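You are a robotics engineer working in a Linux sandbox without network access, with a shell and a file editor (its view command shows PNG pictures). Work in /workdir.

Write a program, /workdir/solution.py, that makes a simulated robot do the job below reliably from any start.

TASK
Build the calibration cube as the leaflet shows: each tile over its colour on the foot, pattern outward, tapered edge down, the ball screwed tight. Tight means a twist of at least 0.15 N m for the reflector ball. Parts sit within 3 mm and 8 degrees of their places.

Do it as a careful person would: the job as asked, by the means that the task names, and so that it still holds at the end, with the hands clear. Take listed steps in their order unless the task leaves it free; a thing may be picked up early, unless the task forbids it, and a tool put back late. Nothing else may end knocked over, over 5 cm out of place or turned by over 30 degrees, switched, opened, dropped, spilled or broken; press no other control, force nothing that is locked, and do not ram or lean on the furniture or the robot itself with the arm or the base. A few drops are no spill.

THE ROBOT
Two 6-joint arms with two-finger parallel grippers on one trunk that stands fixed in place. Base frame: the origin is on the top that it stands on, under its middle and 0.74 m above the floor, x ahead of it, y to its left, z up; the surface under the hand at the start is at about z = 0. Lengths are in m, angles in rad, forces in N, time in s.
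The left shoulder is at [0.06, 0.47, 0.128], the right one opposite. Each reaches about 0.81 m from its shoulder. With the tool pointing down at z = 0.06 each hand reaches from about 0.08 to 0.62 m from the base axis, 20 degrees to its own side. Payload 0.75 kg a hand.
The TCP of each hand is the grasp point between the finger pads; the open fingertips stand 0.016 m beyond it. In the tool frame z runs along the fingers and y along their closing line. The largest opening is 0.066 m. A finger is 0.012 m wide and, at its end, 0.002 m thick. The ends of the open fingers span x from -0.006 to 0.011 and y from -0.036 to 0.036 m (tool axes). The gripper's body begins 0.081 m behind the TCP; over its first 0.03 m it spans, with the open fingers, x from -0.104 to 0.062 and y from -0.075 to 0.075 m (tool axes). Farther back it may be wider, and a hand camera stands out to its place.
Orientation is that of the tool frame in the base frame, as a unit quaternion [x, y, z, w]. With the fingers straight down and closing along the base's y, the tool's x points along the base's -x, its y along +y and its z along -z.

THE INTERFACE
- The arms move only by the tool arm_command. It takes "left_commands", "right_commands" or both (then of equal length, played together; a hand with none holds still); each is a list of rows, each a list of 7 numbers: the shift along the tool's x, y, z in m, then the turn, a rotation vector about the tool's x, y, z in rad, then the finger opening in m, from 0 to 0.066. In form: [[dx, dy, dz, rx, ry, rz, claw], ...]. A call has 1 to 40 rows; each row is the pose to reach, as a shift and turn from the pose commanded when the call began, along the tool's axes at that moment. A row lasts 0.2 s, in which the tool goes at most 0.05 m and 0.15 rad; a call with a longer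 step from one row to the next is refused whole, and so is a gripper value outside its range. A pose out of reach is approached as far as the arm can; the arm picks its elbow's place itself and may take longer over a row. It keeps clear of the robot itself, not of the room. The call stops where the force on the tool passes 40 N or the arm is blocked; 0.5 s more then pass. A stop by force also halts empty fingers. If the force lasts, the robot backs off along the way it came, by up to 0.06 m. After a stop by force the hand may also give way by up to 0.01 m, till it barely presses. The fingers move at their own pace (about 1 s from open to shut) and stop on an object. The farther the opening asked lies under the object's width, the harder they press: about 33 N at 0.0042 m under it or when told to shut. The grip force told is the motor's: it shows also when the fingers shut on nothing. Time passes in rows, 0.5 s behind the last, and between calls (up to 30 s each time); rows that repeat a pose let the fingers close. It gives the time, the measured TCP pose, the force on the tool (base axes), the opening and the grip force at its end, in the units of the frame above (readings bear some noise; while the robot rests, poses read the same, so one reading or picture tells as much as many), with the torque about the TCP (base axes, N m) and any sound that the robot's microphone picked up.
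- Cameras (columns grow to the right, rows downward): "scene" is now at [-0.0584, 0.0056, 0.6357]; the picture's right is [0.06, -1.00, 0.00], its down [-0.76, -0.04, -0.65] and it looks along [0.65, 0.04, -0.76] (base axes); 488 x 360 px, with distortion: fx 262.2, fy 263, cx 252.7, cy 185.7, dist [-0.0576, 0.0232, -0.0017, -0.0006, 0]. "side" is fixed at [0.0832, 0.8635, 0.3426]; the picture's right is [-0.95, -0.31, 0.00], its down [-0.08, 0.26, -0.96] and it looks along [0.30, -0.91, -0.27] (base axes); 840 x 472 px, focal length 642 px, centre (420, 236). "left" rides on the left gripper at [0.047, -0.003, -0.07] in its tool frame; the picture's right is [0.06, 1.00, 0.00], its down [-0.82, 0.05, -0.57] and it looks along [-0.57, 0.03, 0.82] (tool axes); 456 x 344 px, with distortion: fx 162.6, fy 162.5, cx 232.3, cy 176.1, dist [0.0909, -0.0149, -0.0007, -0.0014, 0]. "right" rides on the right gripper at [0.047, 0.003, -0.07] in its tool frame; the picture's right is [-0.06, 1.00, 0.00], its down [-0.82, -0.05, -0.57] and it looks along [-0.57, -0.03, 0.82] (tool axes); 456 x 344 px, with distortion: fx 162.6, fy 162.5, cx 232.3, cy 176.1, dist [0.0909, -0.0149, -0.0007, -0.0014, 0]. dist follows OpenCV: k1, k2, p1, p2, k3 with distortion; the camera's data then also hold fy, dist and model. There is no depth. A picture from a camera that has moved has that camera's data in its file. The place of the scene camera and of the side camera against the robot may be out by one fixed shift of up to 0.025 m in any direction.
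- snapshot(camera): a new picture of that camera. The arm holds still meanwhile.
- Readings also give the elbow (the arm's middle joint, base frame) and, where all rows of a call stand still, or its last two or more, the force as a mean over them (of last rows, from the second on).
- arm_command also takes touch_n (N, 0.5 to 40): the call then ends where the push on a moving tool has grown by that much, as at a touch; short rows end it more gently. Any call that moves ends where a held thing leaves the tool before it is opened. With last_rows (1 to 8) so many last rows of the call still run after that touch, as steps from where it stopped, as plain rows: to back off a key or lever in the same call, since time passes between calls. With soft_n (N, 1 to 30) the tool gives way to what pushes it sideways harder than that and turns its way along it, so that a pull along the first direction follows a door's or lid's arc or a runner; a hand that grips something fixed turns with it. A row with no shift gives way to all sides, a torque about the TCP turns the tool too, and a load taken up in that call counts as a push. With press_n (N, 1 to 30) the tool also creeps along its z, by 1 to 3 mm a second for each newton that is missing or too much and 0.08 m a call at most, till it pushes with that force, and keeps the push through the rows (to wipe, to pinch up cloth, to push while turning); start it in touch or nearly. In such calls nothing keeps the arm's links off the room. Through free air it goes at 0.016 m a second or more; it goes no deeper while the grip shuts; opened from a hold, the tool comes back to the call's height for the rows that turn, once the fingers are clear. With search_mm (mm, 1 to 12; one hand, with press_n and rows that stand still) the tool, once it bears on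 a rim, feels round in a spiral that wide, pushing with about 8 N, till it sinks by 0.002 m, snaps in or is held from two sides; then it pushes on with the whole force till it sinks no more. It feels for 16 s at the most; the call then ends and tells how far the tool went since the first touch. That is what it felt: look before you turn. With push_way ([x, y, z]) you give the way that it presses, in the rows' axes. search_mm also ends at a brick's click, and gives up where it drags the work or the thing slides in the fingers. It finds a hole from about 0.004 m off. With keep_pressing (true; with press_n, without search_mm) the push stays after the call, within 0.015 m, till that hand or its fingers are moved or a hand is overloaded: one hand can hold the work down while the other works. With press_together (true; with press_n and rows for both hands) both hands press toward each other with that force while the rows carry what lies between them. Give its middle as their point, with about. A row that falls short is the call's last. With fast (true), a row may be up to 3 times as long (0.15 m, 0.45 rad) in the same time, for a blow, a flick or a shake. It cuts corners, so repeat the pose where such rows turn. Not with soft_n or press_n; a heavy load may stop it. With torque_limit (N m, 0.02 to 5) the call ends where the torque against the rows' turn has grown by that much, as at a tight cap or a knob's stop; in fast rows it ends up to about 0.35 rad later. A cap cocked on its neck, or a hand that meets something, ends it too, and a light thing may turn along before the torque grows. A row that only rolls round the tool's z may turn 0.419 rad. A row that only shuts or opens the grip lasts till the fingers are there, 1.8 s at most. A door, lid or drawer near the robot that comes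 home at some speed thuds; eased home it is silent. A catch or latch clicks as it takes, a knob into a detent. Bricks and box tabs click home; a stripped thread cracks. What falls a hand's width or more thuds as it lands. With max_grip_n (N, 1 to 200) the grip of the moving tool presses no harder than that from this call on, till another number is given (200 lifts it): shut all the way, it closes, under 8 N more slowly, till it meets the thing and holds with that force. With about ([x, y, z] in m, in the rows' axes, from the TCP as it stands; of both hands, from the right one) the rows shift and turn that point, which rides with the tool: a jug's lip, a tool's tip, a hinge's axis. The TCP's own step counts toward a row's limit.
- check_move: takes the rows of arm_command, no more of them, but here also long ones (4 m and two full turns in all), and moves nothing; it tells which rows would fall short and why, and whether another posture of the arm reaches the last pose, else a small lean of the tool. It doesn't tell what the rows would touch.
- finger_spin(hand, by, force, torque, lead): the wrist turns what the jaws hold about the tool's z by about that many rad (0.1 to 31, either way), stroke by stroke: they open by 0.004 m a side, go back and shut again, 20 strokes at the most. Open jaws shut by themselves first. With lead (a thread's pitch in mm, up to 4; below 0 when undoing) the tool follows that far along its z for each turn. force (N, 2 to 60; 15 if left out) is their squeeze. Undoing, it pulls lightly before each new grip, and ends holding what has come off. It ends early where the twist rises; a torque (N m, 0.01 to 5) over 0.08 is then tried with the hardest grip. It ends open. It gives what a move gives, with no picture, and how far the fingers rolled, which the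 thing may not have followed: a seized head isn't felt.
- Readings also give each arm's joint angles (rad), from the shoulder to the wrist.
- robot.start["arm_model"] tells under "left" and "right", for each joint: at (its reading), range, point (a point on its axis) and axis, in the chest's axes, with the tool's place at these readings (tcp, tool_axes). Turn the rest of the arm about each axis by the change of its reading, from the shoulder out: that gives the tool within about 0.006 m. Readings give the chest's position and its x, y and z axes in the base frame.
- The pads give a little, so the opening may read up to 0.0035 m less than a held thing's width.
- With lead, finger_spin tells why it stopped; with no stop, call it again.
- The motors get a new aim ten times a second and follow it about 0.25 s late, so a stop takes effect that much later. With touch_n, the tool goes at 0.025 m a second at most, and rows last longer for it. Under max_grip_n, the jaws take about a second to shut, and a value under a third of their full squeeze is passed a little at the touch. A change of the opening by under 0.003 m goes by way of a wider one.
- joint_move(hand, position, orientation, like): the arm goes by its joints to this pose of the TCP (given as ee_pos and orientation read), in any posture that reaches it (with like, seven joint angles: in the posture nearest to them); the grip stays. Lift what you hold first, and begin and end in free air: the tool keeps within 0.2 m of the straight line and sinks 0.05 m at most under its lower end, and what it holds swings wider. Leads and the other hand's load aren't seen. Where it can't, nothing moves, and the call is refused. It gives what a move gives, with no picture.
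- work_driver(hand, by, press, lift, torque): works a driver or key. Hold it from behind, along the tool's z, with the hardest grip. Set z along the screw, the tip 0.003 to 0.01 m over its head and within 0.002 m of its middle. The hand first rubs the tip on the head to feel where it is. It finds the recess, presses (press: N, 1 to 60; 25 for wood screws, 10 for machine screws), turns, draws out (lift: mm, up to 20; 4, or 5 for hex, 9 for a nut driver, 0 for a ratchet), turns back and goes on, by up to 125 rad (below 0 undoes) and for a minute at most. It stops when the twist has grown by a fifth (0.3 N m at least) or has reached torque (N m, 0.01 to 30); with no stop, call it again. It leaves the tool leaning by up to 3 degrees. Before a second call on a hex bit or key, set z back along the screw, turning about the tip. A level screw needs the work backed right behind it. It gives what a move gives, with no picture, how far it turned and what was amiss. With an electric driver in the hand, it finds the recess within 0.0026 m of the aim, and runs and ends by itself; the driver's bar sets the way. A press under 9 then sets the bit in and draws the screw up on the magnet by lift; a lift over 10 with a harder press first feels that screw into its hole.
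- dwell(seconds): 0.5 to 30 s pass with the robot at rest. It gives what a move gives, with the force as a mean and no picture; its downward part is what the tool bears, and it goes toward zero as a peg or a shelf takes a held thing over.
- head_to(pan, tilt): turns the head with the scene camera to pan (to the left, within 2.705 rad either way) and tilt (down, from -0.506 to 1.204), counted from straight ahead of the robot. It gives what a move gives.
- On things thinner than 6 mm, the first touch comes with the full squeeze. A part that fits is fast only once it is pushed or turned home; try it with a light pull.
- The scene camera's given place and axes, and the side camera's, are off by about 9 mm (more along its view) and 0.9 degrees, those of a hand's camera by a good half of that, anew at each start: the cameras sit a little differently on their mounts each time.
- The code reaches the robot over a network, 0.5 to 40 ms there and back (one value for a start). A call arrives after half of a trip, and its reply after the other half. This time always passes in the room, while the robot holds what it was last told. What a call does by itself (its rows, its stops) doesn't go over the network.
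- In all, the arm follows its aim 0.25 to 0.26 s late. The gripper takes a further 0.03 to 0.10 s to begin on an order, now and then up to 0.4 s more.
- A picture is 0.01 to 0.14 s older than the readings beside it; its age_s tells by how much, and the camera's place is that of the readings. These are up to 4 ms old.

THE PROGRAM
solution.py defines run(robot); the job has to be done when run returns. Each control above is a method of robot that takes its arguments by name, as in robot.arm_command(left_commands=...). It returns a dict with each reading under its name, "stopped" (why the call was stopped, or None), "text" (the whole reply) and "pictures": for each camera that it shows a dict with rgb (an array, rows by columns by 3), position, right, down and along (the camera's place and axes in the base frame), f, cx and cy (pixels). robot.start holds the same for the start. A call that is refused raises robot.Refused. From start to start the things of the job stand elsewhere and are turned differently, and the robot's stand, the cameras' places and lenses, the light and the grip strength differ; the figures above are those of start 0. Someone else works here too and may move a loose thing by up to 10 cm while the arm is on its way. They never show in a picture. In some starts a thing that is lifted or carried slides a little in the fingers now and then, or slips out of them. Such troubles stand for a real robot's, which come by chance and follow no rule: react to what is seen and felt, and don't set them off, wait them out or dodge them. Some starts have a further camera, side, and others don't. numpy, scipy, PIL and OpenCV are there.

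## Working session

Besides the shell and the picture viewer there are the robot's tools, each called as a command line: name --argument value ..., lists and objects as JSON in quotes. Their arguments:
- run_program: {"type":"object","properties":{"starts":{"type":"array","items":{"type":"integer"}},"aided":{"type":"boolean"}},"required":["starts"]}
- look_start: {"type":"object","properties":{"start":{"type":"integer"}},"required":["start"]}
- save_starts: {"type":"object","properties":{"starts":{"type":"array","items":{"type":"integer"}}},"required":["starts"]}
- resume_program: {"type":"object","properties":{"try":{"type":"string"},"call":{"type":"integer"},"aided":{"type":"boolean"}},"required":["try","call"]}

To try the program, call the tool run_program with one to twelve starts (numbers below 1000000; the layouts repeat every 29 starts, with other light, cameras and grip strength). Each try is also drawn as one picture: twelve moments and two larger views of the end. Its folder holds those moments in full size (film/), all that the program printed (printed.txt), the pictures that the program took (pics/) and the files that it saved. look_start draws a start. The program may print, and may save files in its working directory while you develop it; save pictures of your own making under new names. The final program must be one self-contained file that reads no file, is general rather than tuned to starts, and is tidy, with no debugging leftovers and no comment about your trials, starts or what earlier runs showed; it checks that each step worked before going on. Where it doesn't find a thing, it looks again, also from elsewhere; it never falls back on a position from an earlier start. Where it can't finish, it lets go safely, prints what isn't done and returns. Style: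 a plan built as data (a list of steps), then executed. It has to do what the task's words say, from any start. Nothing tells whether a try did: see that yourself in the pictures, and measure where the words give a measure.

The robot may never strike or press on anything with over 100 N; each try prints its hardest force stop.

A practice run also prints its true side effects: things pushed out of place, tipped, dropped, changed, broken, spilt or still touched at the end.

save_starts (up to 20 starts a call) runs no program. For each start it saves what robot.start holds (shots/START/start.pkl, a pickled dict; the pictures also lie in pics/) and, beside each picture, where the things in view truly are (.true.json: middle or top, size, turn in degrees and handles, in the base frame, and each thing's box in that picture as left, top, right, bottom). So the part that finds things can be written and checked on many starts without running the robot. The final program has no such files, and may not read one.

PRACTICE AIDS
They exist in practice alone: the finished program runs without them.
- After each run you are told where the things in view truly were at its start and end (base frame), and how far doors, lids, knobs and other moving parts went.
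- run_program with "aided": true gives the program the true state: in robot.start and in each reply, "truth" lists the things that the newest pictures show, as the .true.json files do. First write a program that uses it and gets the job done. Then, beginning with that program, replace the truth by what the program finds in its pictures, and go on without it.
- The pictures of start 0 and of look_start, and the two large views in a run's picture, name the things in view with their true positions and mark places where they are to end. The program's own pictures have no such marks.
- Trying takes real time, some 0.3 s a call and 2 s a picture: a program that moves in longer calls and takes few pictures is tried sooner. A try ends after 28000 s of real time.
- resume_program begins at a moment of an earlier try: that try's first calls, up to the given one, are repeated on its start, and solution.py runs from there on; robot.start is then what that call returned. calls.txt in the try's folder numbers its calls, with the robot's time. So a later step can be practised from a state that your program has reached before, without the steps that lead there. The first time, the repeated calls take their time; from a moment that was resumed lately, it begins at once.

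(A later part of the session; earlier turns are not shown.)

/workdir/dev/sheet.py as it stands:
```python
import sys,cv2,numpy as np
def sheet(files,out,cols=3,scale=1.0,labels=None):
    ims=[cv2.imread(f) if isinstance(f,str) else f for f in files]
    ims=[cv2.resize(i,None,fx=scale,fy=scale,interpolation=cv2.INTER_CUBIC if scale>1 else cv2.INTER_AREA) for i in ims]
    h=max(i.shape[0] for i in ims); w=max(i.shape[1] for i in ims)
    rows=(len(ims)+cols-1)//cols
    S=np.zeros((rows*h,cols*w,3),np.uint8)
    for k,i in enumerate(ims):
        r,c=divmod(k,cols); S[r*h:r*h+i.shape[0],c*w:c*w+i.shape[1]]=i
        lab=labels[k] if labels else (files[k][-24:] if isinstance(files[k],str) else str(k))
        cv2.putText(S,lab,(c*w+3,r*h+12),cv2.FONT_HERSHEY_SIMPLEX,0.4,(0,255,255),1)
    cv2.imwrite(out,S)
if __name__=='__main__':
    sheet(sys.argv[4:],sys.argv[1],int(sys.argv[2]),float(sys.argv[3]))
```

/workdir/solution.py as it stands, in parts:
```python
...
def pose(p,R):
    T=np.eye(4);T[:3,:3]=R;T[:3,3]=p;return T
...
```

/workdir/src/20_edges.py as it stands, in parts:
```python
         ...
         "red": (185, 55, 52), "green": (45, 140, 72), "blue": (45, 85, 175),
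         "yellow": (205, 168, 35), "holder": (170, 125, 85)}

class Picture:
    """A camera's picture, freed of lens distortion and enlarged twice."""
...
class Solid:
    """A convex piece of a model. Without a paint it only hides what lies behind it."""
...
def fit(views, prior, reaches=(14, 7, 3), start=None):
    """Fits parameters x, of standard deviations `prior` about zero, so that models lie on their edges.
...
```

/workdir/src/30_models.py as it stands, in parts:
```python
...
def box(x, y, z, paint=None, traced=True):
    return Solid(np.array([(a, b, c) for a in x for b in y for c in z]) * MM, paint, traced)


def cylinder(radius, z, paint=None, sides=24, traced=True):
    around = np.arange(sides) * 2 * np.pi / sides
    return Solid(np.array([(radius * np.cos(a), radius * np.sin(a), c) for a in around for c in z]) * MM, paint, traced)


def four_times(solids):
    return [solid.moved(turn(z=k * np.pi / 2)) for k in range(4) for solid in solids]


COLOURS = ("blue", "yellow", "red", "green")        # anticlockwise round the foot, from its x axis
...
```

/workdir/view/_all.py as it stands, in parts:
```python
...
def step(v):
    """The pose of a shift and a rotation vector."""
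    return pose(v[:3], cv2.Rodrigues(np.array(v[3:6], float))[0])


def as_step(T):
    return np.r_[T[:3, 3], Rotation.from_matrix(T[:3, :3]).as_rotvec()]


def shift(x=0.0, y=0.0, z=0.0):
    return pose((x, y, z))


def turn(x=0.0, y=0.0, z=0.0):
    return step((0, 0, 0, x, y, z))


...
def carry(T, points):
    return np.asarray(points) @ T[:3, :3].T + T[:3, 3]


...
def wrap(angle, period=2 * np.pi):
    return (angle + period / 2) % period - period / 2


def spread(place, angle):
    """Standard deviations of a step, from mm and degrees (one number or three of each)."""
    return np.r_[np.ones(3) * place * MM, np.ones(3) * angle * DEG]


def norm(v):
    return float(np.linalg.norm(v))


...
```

run_program --starts '[4,5,7]'

```text
start 4: the program ran to its end; ended at 289 s after 124 calls; force stops 0; side effects: none; picture: runs/006_start4/film.png
truly, at the start (base frame, m): cube frame middle [0.302, 0.106, 0.028], turned -167.0 degrees; red marker tile middle [0.295, -0.336, 0.031], turned -95.0 degrees; green marker tile middle [0.307, -0.205, 0.031], turned -95.0 degrees; blue marker tile middle [0.289, -0.402, 0.031], turned -95.0 degrees; yellow marker tile middle [0.301, -0.271, 0.031], turned -95.0 degrees; cube lid middle [0.173, 0.195, 0.009], turned -41.0 degrees; reflector ball middle [0.365, 0.226, 0.019], turned 111.0 degrees; target foot middle [0.338, -0.072, 0.069], turned -90.0 degrees; calibration cube leaflet middle [0.593, 0.02, 0.133], turned -91.0 degrees; tile holder middle [0.298, -0.303, 0.009], turned -95.0 degrees
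truly, at the end (base frame, m): cube frame middle [0.302, 0.106, 0.028], turned -167.0 degrees; red marker tile middle [0.295, -0.336, 0.031], turned -95.0 degrees; green marker tile middle [0.307, -0.205, 0.031], turned -95.0 degrees; blue marker tile middle [0.289, -0.402, 0.031], turned -95.0 degrees; yellow marker tile middle [0.301, -0.271, 0.031], turned -95.0 degrees; cube lid middle [0.173, 0.195, 0.009], turned -41.0 degrees; reflector ball middle [0.365, 0.226, 0.019], turned 111.0 degrees; target foot middle [0.338, -0.072, 0.069], turned -90.0 degrees; tile holder middle [0.298, -0.303, 0.009], turned -95.0 degrees; calibration cube leaflet middle [0.593, 0.02, 0.133], turned -91.0 degrees
go left [0.2  0.35 0.25] err mm [ 2.4 -0.1  1.4] deg [ 0.4584 -0.4584 -0.1146] F [1.4, -1.8, 2.2] w 0.0659 t 2.8 real 1.7
go right [ 0.3  -0.06  0.25] err mm [-0.3 -0.3  1.3] deg [ 0.4584  0.     -0.1146] F [-3.9, -7.2, -4.5] w 0.0659 t 4.3 real 0.9
go right [ 0.3  -0.06  0.22] err mm [ 1.9  3.3 -9.2] deg [0.8021 0.2292 0.    ] F [5.2, 8.2, 2.8] w 0.0659 t 5.3 real 0.5
band1 rms per try [[1.37, 2.47, 10.02], [1.29, 2.16, 9.26], [1.42, 2.16, 9.4]] off [0. 0. 0. 0. 0. 0.]
band4 rms per try [[1.1, 2.14, 9.45], [0.96, 2.03, 9.69], [0.99, 1.74, 10.41]] off [0. 0. 0. 0. 0. 0.]
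dith1 rms per try [[0.45, 0.71, 2.11], [0.66, 0.58, 1.34], [0.39, 0.38, 1.29]] off [ 1.5134 28.4124 -4.3069 -4.8881  0.8892 -4.1182]
dith2 rms per try [[0.54, 0.45, 1.58], [0.57, 0.64, 1.27], [0.51, 0.63, 1.14]] off [ 3.1628 30.629  -0.728  -5.8853  1.41    0.9314]
dith3 rms per try [[0.82, 0.75, 1.33], [0.58, 0.58, 1.81], [0.66, 0.52, 1.97]] off [ 1.081  28.1558 -4.293  -3.1444  0.665   0.5538]
creep [0.4 0.3 1. ]

start 5: the program ran to its end; ended at 289 s after 124 calls; force stops 0; side effects: none; picture: runs/006_start5/film.png
truly, at the start (base frame, m): cube frame middle [0.358, 0.225, 0.028], turned 140.0 degrees; red marker tile middle [0.234, -0.321, 0.031], turned -116.0 degrees; green marker tile middle [0.291, -0.203, 0.031], turned -116.0 degrees; blue marker tile middle [0.205, -0.381, 0.031], turned -116.0 degrees; yellow marker tile middle [0.262, -0.262, 0.031], turned -116.0 degrees; cube lid middle [0.146, -0.041, 0.009], turned 41.0 degrees; reflector ball middle [0.273, 0.045, 0.019], turned 21.0 degrees; target foot middle [0.338, -0.072, 0.069], turned -90.0 degrees; tile holder middle [0.248, -0.292, 0.009], turned -116.0 degrees; calibration cube leaflet middle [0.543, -0.049, 0.133], turned -88.0 degrees
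truly, at the end (base frame, m): cube frame middle [0.358, 0.225, 0.028], turned 140.0 degrees; red marker tile middle [0.234, -0.321, 0.031], turned -116.0 degrees; green marker tile middle [0.291, -0.203, 0.031], turned -116.0 degrees; blue marker tile middle [0.205, -0.381, 0.031], turned -116.0 degrees; yellow marker tile middle [0.262, -0.262, 0.031], turned -116.0 degrees; cube lid middle [0.146, -0.041, 0.009], turned 41.0 degrees; reflector ball middle [0.273, 0.045, 0.019], turned 21.0 degrees; target foot middle [0.338, -0.072, 0.069], turned -90.0 degrees; calibration cube leaflet middle [0.543, -0.049, 0.133], turned -88.0 degrees; tile holder middle [0.248, -0.292, 0.009], turned -116.0 degrees
go left [0.2  0.35 0.25] err mm [ 1.3 -1.5  2. ] deg [ 0.4584 -0.4584 -0.1146] F [1.9, -1.6, 1.4] w 0.0661 t 2.6 real 1.2
go right [ 0.3  -0.06  0.25] err mm [-3.   0.6  1.7] deg [ 0.1146 -0.1146 -0.3438] F [-4.8, -7.0, -3.7] w 0.0661 t 4.5 real 0.9
go right [ 0.3  -0.06  0.22] err mm [ 2.5  2.1 -7.8] deg [1.0313 0.3438 0.1146] F [5.0, 7.2, 3.7] w 0.0661 t 5.5 real 0.5
band1 rms per try [[1.33, 2.04, 8.01], [1.16, 1.81, 7.28], [0.93, 1.34, 7.44]] off [0. 0. 0. 0. 0. 0.]
band4 rms per try [[1.27, 1.57, 6.93], [1.17, 1.68, 6.84], [0.93, 1.49, 7.33]] off [0. 0. 0. 0. 0. 0.]
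dith1 rms per try [[0.53, 0.47, 3.26], [0.61, 0.91, 2.01], [0.59, 0.77, 1.36]] off [ 4.6997 22.0704 -3.521  -2.255   2.2437 -0.4079]
dith2 rms per try [[0.25, 0.47, 1.09], [0.64, 0.55, 0.73], [0.39, 0.53, 1.23]] off [ 4.3423 20.5435  1.4349 -4.2255  1.9268  0.1034]
dith3 rms per try [[0.36, 0.72, 1.92], [0.65, 0.59, 1.56], [0.73, 0.69, 1.05]] off [ 5.208  23.7122  3.1618 -2.3566  0.9089 -3.6714]
creep [-0.2 -0.1 -0.2]

start 7: the program ran to its end; ended at 286 s after 124 calls; force stops 0; side effects: none; picture: runs/006_start7/film.png
truly, at the start (base frame, m): cube frame middle [0.295, 0.178, 0.028], turned 178.0 degrees; red marker tile middle [0.225, -0.322, 0.031], turned -93.0 degrees; green marker tile middle [0.233, -0.19, 0.031], turned -93.0 degrees; blue marker tile middle [0.221, -0.388, 0.031], turned -93.0 degrees; yellow marker tile middle [0.229, -0.256, 0.031], turned -93.0 degrees; cube lid middle [0.312, -0.149, 0.009], turned -104.0 degrees; reflector ball middle [0.126, 0.226, 0.019], turned 134.0 degrees; target foot middle [0.288, -0.022, 0.069], turned -90.0 degrees; tile holder middle [0.227, -0.289, 0.009], turned -93.0 degrees; calibration cube leaflet middle [0.55, -0.015, 0.133], turned -89.0 degrees
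truly, at the end (base frame, m): cube frame middle [0.295, 0.178, 0.028], turned 178.0 degrees; red marker tile middle [0.225, -0.322, 0.031], turned -93.0 degrees; green marker tile middle [0.233, -0.19, 0.031], turned -93.0 degrees; blue marker tile middle [0.221, -0.388, 0.031], turned -93.0 degrees; yellow marker tile middle [0.229, -0.256, 0.031], turned -93.0 degrees; cube lid middle [0.312, -0.149, 0.009], turned -104.0 degrees; reflector ball middle [0.126, 0.226, 0.019], turned 134.0 degrees; target foot middle [0.288, -0.022, 0.069], turned -90.0 degrees; calibration cube leaflet middle [0.55, -0.015, 0.133], turned -89.0 degrees; tile holder middle [0.227, -0.289, 0.009], turned -93.0 degrees
go left [0.2  0.35 0.25] err mm [ 0.7 -2.3 -0.5] deg [ 0.4584 -0.5729  0.    ] F [1.7, -1.8, 1.6] w 0.066 t 2.8 real 1.4
go right [ 0.3  -0.06  0.25] err mm [-2.3 -0.3  0.6] deg [ 0.2292 -0.3438 -0.2292] F [-3.5, -7.1, -3.5] w 0.066 t 4.5 real 0.9
go right [ 0.3  -0.06  0.22] err mm [ 2.   2.5 -5.5] deg [0.8021 0.2292 0.1146] F [3.5, 7.8, 2.3] w 0.066 t 5.4 real 0.5
band1 rms per try [[1.1, 2.23, 8.61], [1.06, 2.39, 7.94], [0.87, 2.17, 7.99]] off [0. 0. 0. 0. 0. 0.]
band4 rms per try [[1.09, 1.45, 5.98], [1.27, 1.28, 6.78], [0.98, 1.85, 4.37]] off [0. 0. 0. 0. 0. 0.]
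dith1 rms per try [[0.49, 0.62, 2.88], [0.67, 0.48, 1.84], [0.51, 0.62, 1.43]] off [ 4.1779 15.8339  1.826  -1.6026 -0.5645  1.5205]
dith2 rms per try [[0.44, 0.63, 1.78], [0.8, 0.78, 1.1], [0.4, 1.09, 0.9]] off [ 5.2456 20.2517  3.1605 -2.184  -5.334   0.1648]
dith3 rms per try [[0.66, 0.7, 2.1], [0.56, 0.42, 0.97], [0.47, 0.61, 1.81]] off [ 3.5341 20.4705  1.8963 -1.2818 -3.6563  0.9244]
creep [0.  0.  0.3]
```

```bash
cd /workdir; cat >> src/30_models.py <<'E'


def frame_model():
    half, inner, top = 29.3, 21.8, 56.0
    post = [box((inner, half), (inner, half), (6, top), "black"),
            box((half - 1.5, half), (inner - 3, inner), (6, top), "black"),
            box((inner - 3, inner), (half - 1.5, half), (6, top), "black"),
            box((inner - 0.5, inner + 1), (inner - 3, inner + 1), (6, top), "black"),
            box((inner - 3, inner + 1), (inner - 0.5, inner + 1), (6, top), "black"),
            box((7.3, half), (-half, half), (0, 6), "black")]
    return four_times(post)


def lid_model():
    return [box((-29.3, 29.3), (-29.3, 29.3), (5, 9), "black"), box((-20, 20), (-20, 20), (0, 5), "black"),
            cylinder(10, (9, 19), "black")]


def ball_model():
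    k = np.arange(200) + 0.5
    up, around = 1 - k / 100, k * np.pi * (3 - np.sqrt(5))
    globe = np.c_[np.sqrt(1 - up ** 2) * np.cos(around), np.sqrt(1 - up ** 2) * np.sin(around), up]
    return [Solid((globe * 12.6 + [0, 0, 25.5]) * MM, "ball"), cylinder(10.5, (0, 14), "black")]


def tile_model(colour):
    """A tile standing on its tapered edge, with its pattern toward +x."""
    return [box((-2, 2), (-21.5, 21.5), (0, 50), colour)]


def finger_model(opening):
    """The ends of the two fingers in the tool frame, with the rest of them as mere cover."""
    ends = np.array([(7.42, -0.1, 16), (-2.39, -0.1, 16), (7.42, 1.68, 16), (-2.39, 1.68, 16)])
    roots = np.array([(13.49, 2.9, -14), (-13.29, 2.9, -14), (13.49, 14.45, -14), (-13.29, 14.45, -14)])
    far = ends + 2.2 * (roots - ends)
    model = []
    for side in (-1, 1):
        def placed(points):
            return (np.array(points) * MM + [0, opening / 2, 0]) * [1, side, 1]
        model += [Solid(placed([*ends, *roots]), "black"), Solid(placed([*roots + [0, 0, 0.1], *far])),
                  Solid(placed([(x, y, z) for x, z in ((15, -30), (32, -45), (0, -45), (25, -58)) for y in (6, 30)]))]
    return model


FRAME, LID, BALL = frame_model(), lid_model(), ball_model()
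TILES = {colour: tile_model(colour) for colour in COLOURS}
E
sed -i 's/"holder": (170, 125, 85)}/"holder": (170, 125, 85), "ball": (150, 160, 175)}/' src/20_edges.py
cat > src/40_arm.py <<'E'


# ---------------------------------------------------------------- the arms

DOWN = turn(y=np.pi)                    # fingers straight down, camera on the robot's side
WIDE = 0.066
MOUNT = {"left": step(np.r_[np.array([47, -2.7, -70]) * MM, np.array([-28.08, -26.46, 83.6]) * DEG]),
         "right": step(np.r_[np.array([47, 2.7, -70]) * MM, np.array([-26.88, -28.55, 90.18]) * DEG])}
DEAD_BAND = np.array([3.5, 14, -8, 3, 3, 3]) * 1e-3       # of each joint, from its friction (rad)
SHAKE = (1.3, 1.3, -1.15, -1.15, 1, 1, -0.9, -0.9, 0.8, 0.8, -0.65, -0.65, 0)
JOINTS = [0, 1, 3, 4, 5, 6]


class Trouble(Exception):
    """A step did not work."""


class Arm:
    """One arm with its gripper and camera. Poses are those that its motors read."""

    def __init__(self, robot, side):
        self.robot, self.side = robot, side
        model = robot.start["arm_model"][side]
        chest = pose(robot.start["chest position"], np.array(robot.start["chest axes"]).T)
        self.zero, self.limits = np.array(model["at"])[JOINTS], np.array(model["range"])[JOINTS]
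        self.points = carry(chest, model["point"])[JOINTS]
        self.axes = np.array(model["axis"])[JOINTS] @ chest[:3, :3].T
        self.axes /= np.linalg.norm(self.axes, axis=1)[:, None]
        self.home = chest @ pose(model["tcp"], Rotation.from_matrix(np.array(model["tool_axes"]).T).as_matrix())
        self.shoulder = self.points[1]
        self.mount = MOUNT[side]
        self.opening = WIDE
        self.note(robot.start)
        self.aim, self.trust = self.joints, 0

    def forward(self, joints):
        """The tool's pose and its Jacobian."""
        T, points, axes = np.eye(4), [], []
        for point, axis, angle in zip(self.points, self.axes, joints - self.zero):
            points.append(carry(T, point))
            axes.append(T[:3, :3] @ axis)
            spin = turn(*axis * angle)
            T = T @ pose(point - spin[:3, :3] @ point, spin[:3, :3])
        T = T @ self.home
        return T, np.vstack([np.cross(axes, T[:3, 3] - points).T, np.transpose(axes)])

    def solve(self, target, joints):
        """Joint angles near the given ones that reach the target, or None."""
        for _ in range(40):
            T, jacobian = self.forward(joints)
            miss = np.r_[target[:3, 3] - T[:3, 3], as_step(target @ inv(T))[3:]]
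            if norm(miss) < 1e-6:
                return joints
            change = np.linalg.solve(jacobian.T @ jacobian + 1e-6 * np.eye(6), jacobian.T @ miss)
            joints = joints + change / max(1, 2 * np.abs(change).max())
        return None

    def posture(self, target):
        """The elbow-up joint angles for a target, or None."""
        wrist = carry(target, (0, 0, -0.2)) - self.shoulder
        if not 0.17 < norm(wrist) < 0.603:
            return None
        was = carry(self.home, (0, 0, -0.2)) - self.shoulder
        swing = wrap(np.arctan2(wrist[1], wrist[0]) - np.arctan2(was[1], was[0])) * np.sign(self.axes[0, 2])
        seed = np.array([self.zero[0] + swing, 0.2, 1.4, 0, 1.5, 0])
        seed[5] = as_step(inv(self.forward(seed)[0]) @ target)[3:] @ self.home[:3, :3].T @ self.axes[5]
        joints = self.solve(target, seed)
        if joints is None:
            return None
        joints[5] = wrap(joints[5])
        inside = (joints > self.limits[:, 0] + 0.05) & (joints < self.limits[:, 1] - 0.05)
        return joints if inside.all() and abs(joints[3]) < 1.9 and joints[4] > 0.2 else None

    def note(self, reply):
        side = self.side
        self.tool = pose(reply[side + "_ee_pos"], Rotation.from_quat(reply[side + "_orientation"]).as_matrix())
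        self.width, self.force = reply[side + "_width"], np.array(reply[side + "_wrist_force"])
        read = np.array(reply[side + "_joint angles"])[JOINTS]
        solved = self.solve(self.tool, read)
        self.joints = read if solved is None else solved
        self.reply = reply

    def send(self, poses, **options):
        """Runs the tool's aim through these poses; tells why it stopped, if it did."""
        for first in range(0, len(poses), 40):
            part, origin = poses[first:first + 40], inv(self.forward(self.aim)[0])
            rows = [[*map(float, as_step(origin @ T)), float(self.opening)] for T in part]
            self.note(self.robot.arm_command(**{self.side + "_commands": rows}, **options))
            if self.reply["stopped"]:
                self.aim, self.trust = self.joints, 0
                return self.reply["stopped"]
            solved = self.solve(part[-1], self.joints)
            self.aim = self.joints if solved is None else solved
        return None

    def line(self, start, end, pace):
        """Poses along a straight line between two postures; the tool turns the way that its joints allow."""
        a, b = self.forward(start)[0], self.forward(end)[0]
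        count = int(max(norm(b[:3, 3] - a[:3, 3]) / pace, np.abs(end - start).max() / 0.1,
                        norm(as_step(inv(a) @ b)[3:]) / 0.1)) + 1
        while True:
            poses = [pose(a[:3, 3] + s * (b[:3, 3] - a[:3, 3]), self.forward(start + s * (end - start))[0][:3, :3])
                     for s in np.arange(1, count + 1) / count]
            if max(norm(as_step(inv(p) @ q)[3:]) for p, q in zip([a] + poses, poses)) < 0.14:
                return poses
            count += 2

    def go(self, *targets, pace=0.03, settle=False, **options):
        """Moves through the targets. To settle, a dying shake of the aim works the joints' friction off."""
        poses, joints = [], self.aim
        for target in targets:
            near = norm(as_step(inv(self.forward(joints)[0]) @ target)) < 0.3
            goal = self.solve(target, joints) if near else self.posture(target)
            if goal is None:
                raise Trouble(f"the {self.side} arm cannot reach {target[:3, 3].round(3)}")
            poses += self.line(joints, goal, pace)
            joints = goal
        if norm(poses[-1][:3, 3] - self.tool[:3, 3]) > 0.08:
            self.trust = min(self.trust, 1)
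        if settle:
            poses += [self.forward(joints + size * DEAD_BAND)[0] for size in SHAKE]
        stopped = self.send(poses, **options)
        if settle and not stopped:
            self.trust = min(self.trust + 1, 3)
            self.aim = self.aim + (self.joints - self.aim) / self.trust
        return stopped

    def grip(self, opening, **options):
        self.opening = float(np.clip(opening, 0, WIDE))
        self.send([self.forward(self.aim)[0]], **options)

    def look(self):
        return Picture(self.robot.snapshot(camera=self.side)["pictures"][self.side])

    def fingers(self):
        return finger_model(self.width), inv(self.mount)

    def camera(self):
        return self.tool @ self.mount
E
cat > dev/dbg.py <<'E'

import pickle as _pk, time as _time
np.set_printoptions(precision=2, suppress=True, linewidth=190)
_N=[0]
def mmdeg(v): return np.r_[v[:3]*1000,np.degrees(v[3:6])]
def pp(T): return mmdeg(as_step(T))
def keep(robot,cam,name,**extra):
    r=robot.snapshot(camera=cam); p=r['pictures'][cam]
    n=f"s{_N[0]:03d}_{name}_{cam}"; _N[0]+=1
    cv2.imwrite(n+'.png',np.asarray(p['rgb'])[...,::-1]); _pk.dump(dict(pic=dict(p),truth=r.get('truth'),**extra),open(n+'.pkl','wb'))
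    return Picture(p),{t['name']:t for t in r.get('truth') or []}
def klook(arm,name):
    return keep(arm.robot,arm.side,name,tool=arm.tool,width=arm.width,mount=arm.mount)
def calib(arm):
    pic,_=klook(arm,'calib'); m=finger_model(arm.width)
    r=fit(lambda x:[(pic,[(m,inv(MOUNT[arm.side]@step(x)))],1)],spread((4,4,6),0.5),(40,25,14,7,3))
    arm.mount=MOUNT[arm.side]@step(r.x); print('mount',arm.side,mmdeg(r.x),r.agreeing,r.expected)
def locate(arm,model,T,name,prior=spread(10,2),reaches=(40,25,14,7,3),others=()):
    pic,_=klook(arm,name); C=inv(arm.camera())
    r=fit(lambda x:[(pic,[(model,C@T@step(x)),arm.fingers(),*[(m,C@P) for m,P in others]],1)],prior,reaches)
    print('locate',name,mmdeg(r.x),r.agreeing,r.expected,round(r.rms,2),'err',mmdeg(r.error)); return T@step(r.x)
def true_pose(t): return shift(*t['centre'][:2],t['foot_top_z'][0])@turn(z=t['yaw']*DEG)
E
cat > dev/mk.sh <<'E'
#!/bin/bash
# build solution.py from src + debug helpers + an experiment
cd /workdir; cat src/[1-9]*.py dev/dbg.py "$@" > solution.py; python3 -m py_compile solution.py
E
chmod +x dev/mk.sh
cat > dev/e_survey.py <<'E'

def show(arm,name,off):
    r=arm.robot
    base=shift(0.125,0.745,0.315+off)
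    cam=np.array([0.0832,0.8635,0.3426])
    a0=np.arctan2(cam[1]-0.745,cam[0]-0.125)
    arm.go(shift(0.25,0.45,0.25)@DOWN,shift(0.2,0.68,0.33)@turn(z=1.2)@DOWN)
    for k,(yaw,lean) in enumerate(((0,-15),(0,25),(0,-50),(90,-15),(45,-15),(90,25),(90,-50))):
        # lean>0: top of the part toward the camera
        T=base@turn(z=a0)@turn(y=lean*DEG)@turn(z=-a0)@turn(z=a0-np.pi+yaw*DEG)@DOWN
        if arm.posture(T) is None: print('skip',yaw,lean); continue
        arm.go(T); keep(r,'side',f'{name}_{yaw}_{lean}',tool=arm.tool,width=arm.width)
    klook(arm,name+'_held')
    arm.go(shift(0.2,0.68,0.33)@turn(z=1.2)@DOWN,shift(0.25,0.45,0.25)@DOWN)
def run(robot):
    L,R=Arm(robot,'left'),Arm(robot,'right'); TR={t['name']:t for t in robot.start['truth']}
    R.go(shift(0.2,-0.35,0.25)@DOWN); L.go(shift(0.2,0.35,0.25)@DOWN); calib(L); calib(R)
    for name,model,dyaw,h,w,off in (('cube frame',FRAME,-90,0.0175,WIDE,0.0),('cube lid',LID,-90,0.027,0.04,0.015),('reflector ball',BALL,-180,0.035,0.045,0.015)):
        T=true_pose(TR[name])@turn(z=dyaw*DEG)
        L.go(shift(z=0.2)@T@DOWN,shift(z=0.11)@T@DOWN,settle=True); T=locate(L,model,T,name[-4:].strip())
        if model is BALL: T=shift(*T[:3,3])
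        L.go(T@shift(z=0.085)@DOWN,settle=True); T=locate(L,model,T,name[-4:].strip(),spread(3,1),(14,7,3))
        if model is BALL: T=shift(*T[:3,3])
        G=shift(z=h)@DOWN@shift(x=-0.0025); L.grip(w)
        L.go(T@shift(z=0.015)@G,settle=True); T=locate(L,model,T,name[-4:].strip(),spread(2,1),(7,3))
        if model is BALL: T=shift(*T[:3,3])
        L.go(T@G,settle=True); print('at',pp(inv(T@G)@L.tool)); klook(L,'pre'); keep(robot,'side','pre')
        L.grip(0); print('width',L.width,L.reply['left_gripper_force']); klook(L,'shut')
        L.go(shift(z=0.15)@T@G); print('width',L.width)
        show(L,name[-4:].strip(),off)
        L.go(shift(z=0.15)@T@G,shift(z=0.02)@T@G); L.go(T@G,settle=True); L.grip(w); L.go(shift(z=0.18)@T@G); L.grip(WIDE)
E
dev/mk.sh dev/e_survey.py
```

```text
(no output)
```

run_program --starts '[0]' --aided true

```text
start 0: the program ran to its end; ended at 184 s after 97 calls; force stops 0; side effects: none; picture: runs/007_start0/film.png
truly, at the start (base frame, m): cube frame middle [0.41, 0.25, 0.028], turned 109.0 degrees; red marker tile middle [0.232, -0.238, 0.031], turned -118.0 degrees; green marker tile middle [0.293, -0.122, 0.031], turned -118.0 degrees; blue marker tile middle [0.201, -0.297, 0.031], turned -118.0 degrees; yellow marker tile middle [0.262, -0.18, 0.031], turned -118.0 degrees; cube lid middle [0.192, 0.252, 0.009], turned 110.0 degrees; reflector ball middle [0.294, 0.402, 0.019], turned 178.0 degrees; calibration cube leaflet middle [0.528, -0.037, 0.133], turned -97.0 degrees; target foot middle [0.288, 0.078, 0.069], turned -90.0 degrees; tile holder middle [0.247, -0.209, 0.009], turned -118.0 degrees
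truly, at the end (base frame, m): cube frame middle [0.408, 0.251, 0.028], turned 110.0 degrees; red marker tile middle [0.232, -0.238, 0.031], turned -118.0 degrees; green marker tile middle [0.293, -0.122, 0.031], turned -118.0 degrees; blue marker tile middle [0.201, -0.297, 0.031], turned -118.0 degrees; yellow marker tile middle [0.262, -0.18, 0.031], turned -118.0 degrees; cube lid middle [0.192, 0.252, 0.009], turned 110.0 degrees; reflector ball middle [0.296, 0.403, 0.019], turned 178.0 degrees; tile holder middle [0.247, -0.209, 0.009], turned -118.0 degrees; target foot middle [0.288, 0.078, 0.069], turned -90.0 degrees
mount left [-3.56 -5.32  8.61 -0.49  0.04 -0.17] [142] [144]
mount right [ 1.36  0.55 -7.12 -0.51  0.5   0.06] [105] [109]
locate rame [ 5.15  3.76  0.1   2.27 -1.38 -3.2 ] [233] [253] 0.31 err [0.07 0.06 0.19 0.09 0.09 0.06]
locate rame [-0.61 -0.37  0.27  0.13  0.03 -0.11] [291] [320] 0.32 err [0.04 0.05 0.11 0.07 0.06 0.05]
locate rame [-2.25 -3.29 -0.11 -0.24  0.18 -0.31] [398] [567] 0.3 err [0.02 0.03 0.04 0.05 0.04 0.06]
at [-0.15  1.46  0.12 -0.33  0.28  0.22]
width 0.0577 33.2
width 0.0577
skip 0 25
skip 90 25
locate lid [ 9.4  -0.03  0.85  0.88 -1.61 -3.81] [119] [119] 0.25 err [0.25 0.07 0.82 0.63 0.45 0.14]
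locate lid [-1.61 -0.23 -0.26  0.51  0.02 -0.28] [140] [140] 0.22 err [0.16 0.05 0.58 0.45 0.31 0.1 ]
locate lid [-2.28 -1.39 -0.54 -0.08 -0.01 -0.43] [161] [161] 0.27 err [0.1  0.03 0.29 0.31 0.16 0.08]
at [-0.27  0.8   0.69 -0.12 -0.16 -0.02]
width 0.0207 32.1
width 0.0207
skip 0 25
skip 90 25
locate ball [ 2.36  8.43  2.24  2.25 -0.74 -0.05] [38] [40] 0.32 err [0.54 0.31 1.61 0.63 0.5  1.91]
locate ball [-1.08 -1.99 -0.88  1.   -0.4   0.03] [43] [46] 0.48 err [0.41 0.29 1.09 0.65 0.46 0.98]
locate ball [-0.02 -2.32 -0.54  1.49 -0.78 -0.16] [59] [64] 0.47 err [0.31 0.19 0.6  0.43 0.34 0.93]
at [ 0.35 -1.14 -0.47  0.23  0.11  0.34]
width 0.0232 32.9
width 0.0232
skip 0 25
skip 90 25
```

```bash
cd /workdir/runs/007_start0; ls *.png | tr '\n' ' '; python3 ../../dev/sheet.py ../../view/a.png 3 0.78 s*rame_*side.png s*lid_*side.png s*ball_*side.png
```

```text
film.png s000_calib_left.png s001_calib_right.png s002_rame_left.png s003_rame_left.png s004_rame_left.png s005_pre_left.png s006_pre_side.png s007_shut_left.png s008_rame_0_-15_side.png s009_rame_0_-50_side.png s010_rame_90_-15_side.png s011_rame_45_-15_side.png s012_rame_90_-50_side.png s013_rame_held_left.png s014_lid_left.png s015_lid_left.png s016_lid_left.png s017_pre_left.png s018_pre_side.png s019_shut_left.png s020_lid_0_-15_side.png s021_lid_0_-50_side.png s022_lid_90_-15_side.png s023_lid_45_-15_side.png s024_lid_90_-50_side.png s025_lid_held_left.png s026_ball_left.png s027_ball_left.png s028_ball_left.png s029_pre_left.png s030_pre_side.png s031_shut_left.png s032_ball_0_-15_side.png s033_ball_0_-50_side.png s034_ball_90_-15_side.png s035_ball_45_-15_side.png s036_ball_90_-50_side.png s037_ball_held_left.png 
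```

View /workdir/view/a.png

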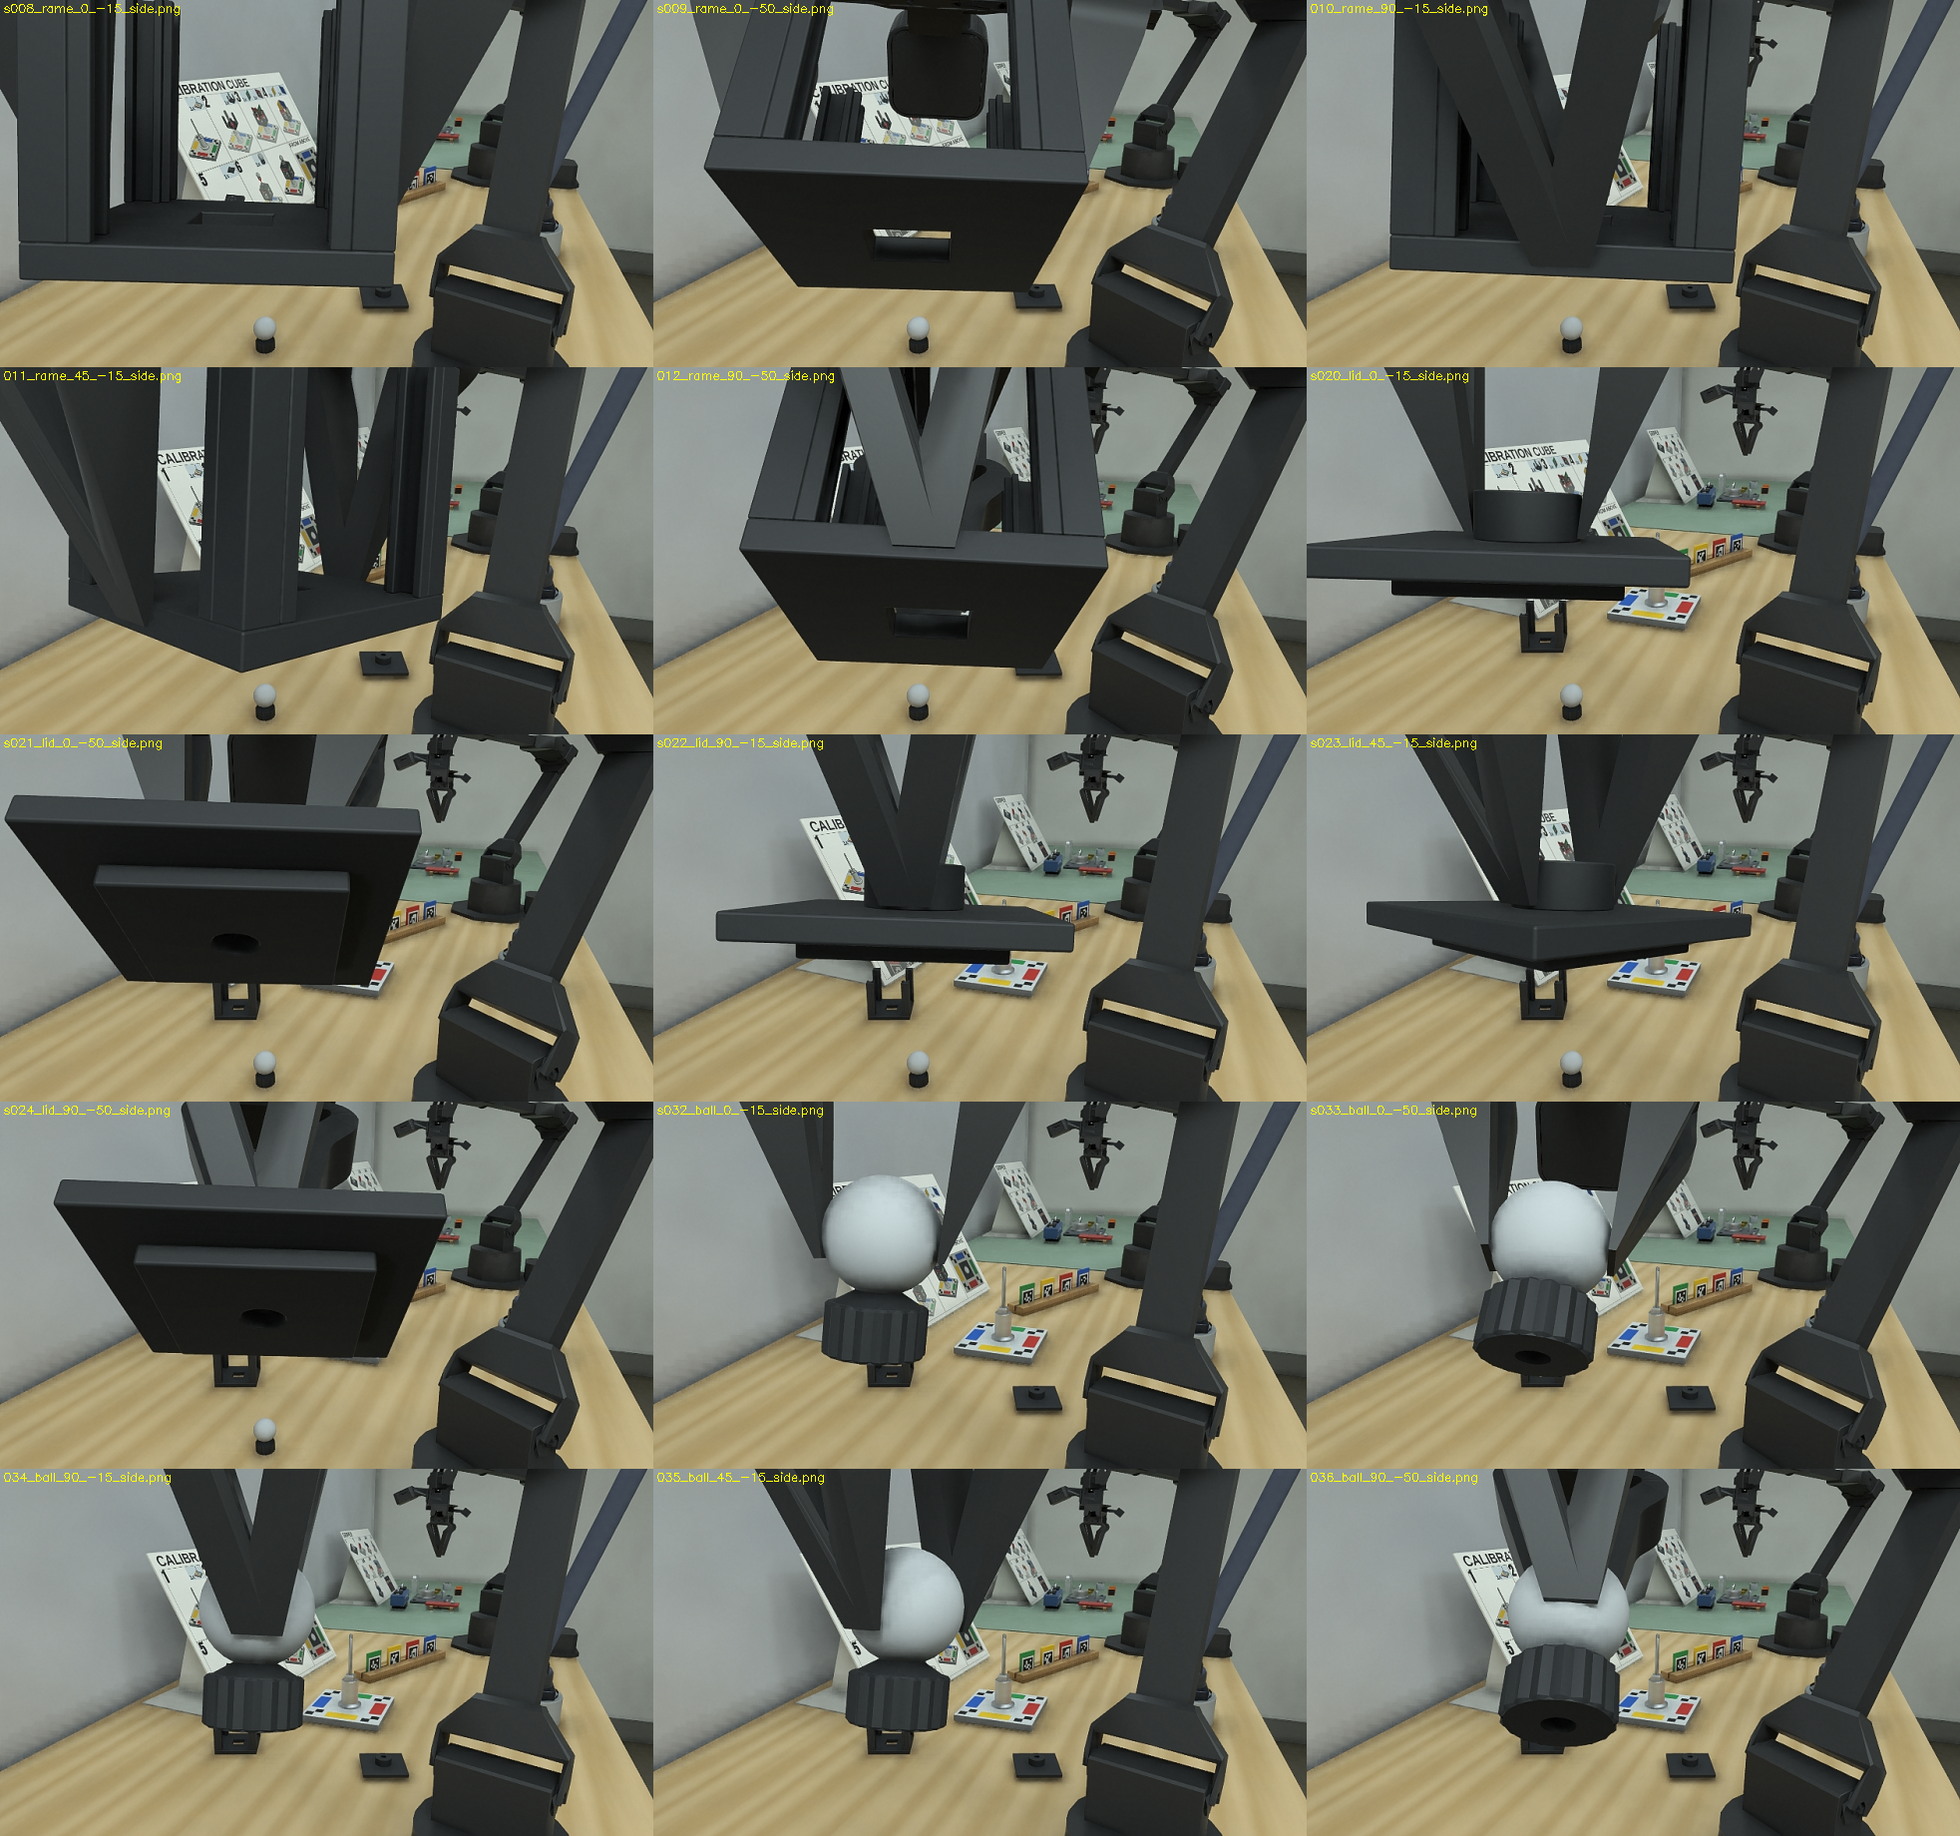

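```bash
cd /workdir; cat shots/1/pics/000_side.json; echo; cat > dev/e_survey2.py <<'E'

def show(arm,name,off,views):
    r=arm.robot; p=r.start['pictures']['side']; cam=np.array(p['position']); c=cam+0.14*np.array(p['along'])
    base=shift(c[0],c[1],c[2]+off)
    a0=np.arctan2(cam[1]-c[1],cam[0]-c[0])
    via=[shift(0.3,-0.45,0.25)@DOWN,shift(0.25,-0.62,0.3)@turn(z=-1.0)@DOWN]
    arm.go(*via)
    for k,(yaw,lean) in enumerate(views):
        T=base@turn(z=a0)@turn(y=lean*DEG)@turn(z=-a0)@turn(z=a0-np.pi+yaw*DEG)@DOWN
        if arm.posture(T) is None: print('skip',yaw,lean); continue
        arm.go(T); keep(r,'side',f'{name}_{yaw}_{lean}',tool=arm.tool,width=arm.width)
    klook(arm,name+'_held')
    arm.go(*via[::-1])
def run(robot):
    L,R=Arm(robot,'left'),Arm(robot,'right'); TR={t['name']:t for t in robot.start['truth']}
    L.go(shift(0.2,0.35,0.25)@DOWN); R.go(shift(0.2,-0.3,0.25)@DOWN);  calib(R)
    F=true_pose(TR['target foot'])@turn(z=np.pi/2)
    R.go(F@shift(z=0.22)@DOWN); klook(R,'foot')
    for lean,z in ((0,0.16),(0,0.10),(20,0.10),(40,0.09),(40,0.065),(40,0.13)):
        R.go(F@turn(z=np.pi/2)@shift(x=0.0 if lean else -0.015,z=z)@turn(y=-lean*DEG)@DOWN); klook(R,'key')
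    R.go(F@shift(z=0.22)@turn(z=np.pi/2)@DOWN)
    for colour,gyaw,w in (('green',180,0.056),('red',90,0.02)):
        T=true_pose(TR[colour+' marker tile'])@turn(z=-np.pi/2); model=TILES[colour]
        V=turn(z=np.pi)@shift(x=-0.02)@DOWN
        R.go(T@shift(z=0.22)@V,T@shift(z=0.11)@V,settle=True); T=locate(R,model,T,colour,spread(10,1.5))
        R.go(T@shift(z=0.085)@V,settle=True); T=locate(R,model,T,colour,spread(3,1),(14,7,3))
        G=shift(z=0.058)@turn(z=gyaw*DEG)@DOWN@shift(x=-0.0025); R.grip(w)
        R.go(T@shift(z=0.02)@G,settle=True); T=locate(R,model,T,colour,spread(2,1),(14,7,3))
        R.go(T@G,settle=True); print('at',pp(inv(T@G)@R.tool)); klook(R,'pre')
        R.grip(0); print('width',R.width,R.reply['right_gripper_force']); klook(R,'shut')
        R.go(T@shift(z=0.03)@G,pace=0.005); R.go(T@shift(z=0.15)@G); print('width',R.width)
        show(R,colour,0.035,((0,-10),(45,-10),(90,-10),(-90,-10),(180,-10),(45,-50)))
        R.go(shift(z=0.15)@T@G,T@shift(z=0.025)@G,settle=True); klook(R,'back'); R.go(T@G,pace=0.003); R.go(T@G,settle=True); print('at',pp(inv(T@G)@R.tool)); R.grip(w); R.go(shift(z=0.18)@T@G); R.grip(WIDE)
E
dev/mk.sh dev/e_survey2.py
```

```text
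{"position": [0.1957, -0.9048, 0.3191], "right": [0.9996, -0.0287, 0.0], "down": [-0.007, -0.2437, -0.9698], "along": [0.0278, 0.9694, -0.2438], "f": 642.5, "cx": 420.0, "cy": 236.0, "age_s": 0.081}
```

run_program --starts '[1]' --aided true

```text
start 1: the program ran to its end; ended at 206 s after 92 calls; force stops 0; side effects: none; picture: runs/008_start1/film.png
truly, at the start (base frame, m): cube frame middle [0.342, 0.166, 0.028], turned 143.0 degrees; red marker tile middle [0.239, -0.374, 0.031], turned -75.0 degrees; green marker tile middle [0.204, -0.247, 0.031], turned -75.0 degrees; blue marker tile middle [0.257, -0.437, 0.031], turned -75.0 degrees; yellow marker tile middle [0.222, -0.31, 0.031], turned -75.0 degrees; cube lid middle [0.221, 0.302, 0.009], turned -93.0 degrees; reflector ball middle [0.159, 0.123, 0.019], turned 57.0 degrees; target foot middle [0.238, -0.072, 0.069], turned -90.0 degrees; calibration cube leaflet middle [0.5, -0.126, 0.133], turned -90.0 degrees; tile holder middle [0.23, -0.342, 0.009], turned -75.0 degrees
truly, at the end (base frame, m): cube frame middle [0.342, 0.166, 0.028], turned 143.0 degrees; red marker tile middle [0.247, -1.037, 0.002], turned 160.0 degrees; green marker tile middle [0.363, -0.93, 0.022], turned -179.0 degrees; blue marker tile middle [0.256, -0.438, 0.031], turned -74.0 degrees; yellow marker tile middle [0.22, -0.311, 0.031], turned -74.0 degrees; cube lid middle [0.221, 0.302, 0.009], turned -93.0 degrees; reflector ball middle [0.159, 0.123, 0.019], turned 57.0 degrees; tile holder middle [0.228, -0.343, 0.009], turned -74.0 degrees; target foot middle [0.238, -0.072, 0.069], turned -90.0 degrees; calibration cube leaflet middle [0.5, -0.126, 0.133], turned -90.0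 degrees
mount right [ 1.4   0.62  5.84 -0.17  0.15 -0.21] [131] [133]
locate green [-9.78  6.67  0.35  1.27  4.22  1.71] [53] [66] 0.43 err [0.61 0.37 1.1  0.53 0.29 0.38]
locate green [-1.76 -2.08  0.33 -0.42  1.82  0.21] [64] [81] 0.43 err [0.43 0.37 0.7  0.51 0.25 0.36]
locate green [ 1.76 -0.37 -0.04 -0.14 -1.56 -0.06] [70] [90] 0.32 err [0.25 0.28 0.53 0.39 0.19 0.23]
at [ 0.32  1.14 -0.9   0.02 -0.18  0.08]
width 0.0422 32.8
width 0.0422
at [-0.46 -0.14 -1.02 -0.01 -0.07 -0.14]
locate red [-3.43  8.81 -0.31  1.98  3.25  1.9 ] [48] [65] 0.36 err [0.57 0.45 1.06 0.61 0.33 0.4 ]
locate red [-1.69 -2.05 -0.08 -0.27  1.19  0.07] [52] [81] 0.36 err [0.56 0.29 0.71 0.42 0.52 0.35]
locate red [ 2.43 -0.73  0.31  0.19  0.2   0.41] [34] [83] 0.43 err [0.23 0.94 1.89 0.88 0.36 0.2 ]
at [ 0.8   0.89 -1.06 -0.15  0.21 -0.34]
width 0.0027 33.3
width 0.0027
at [ 0.49  1.89 -0.36 -0.35 -0.08 -0.03]
```

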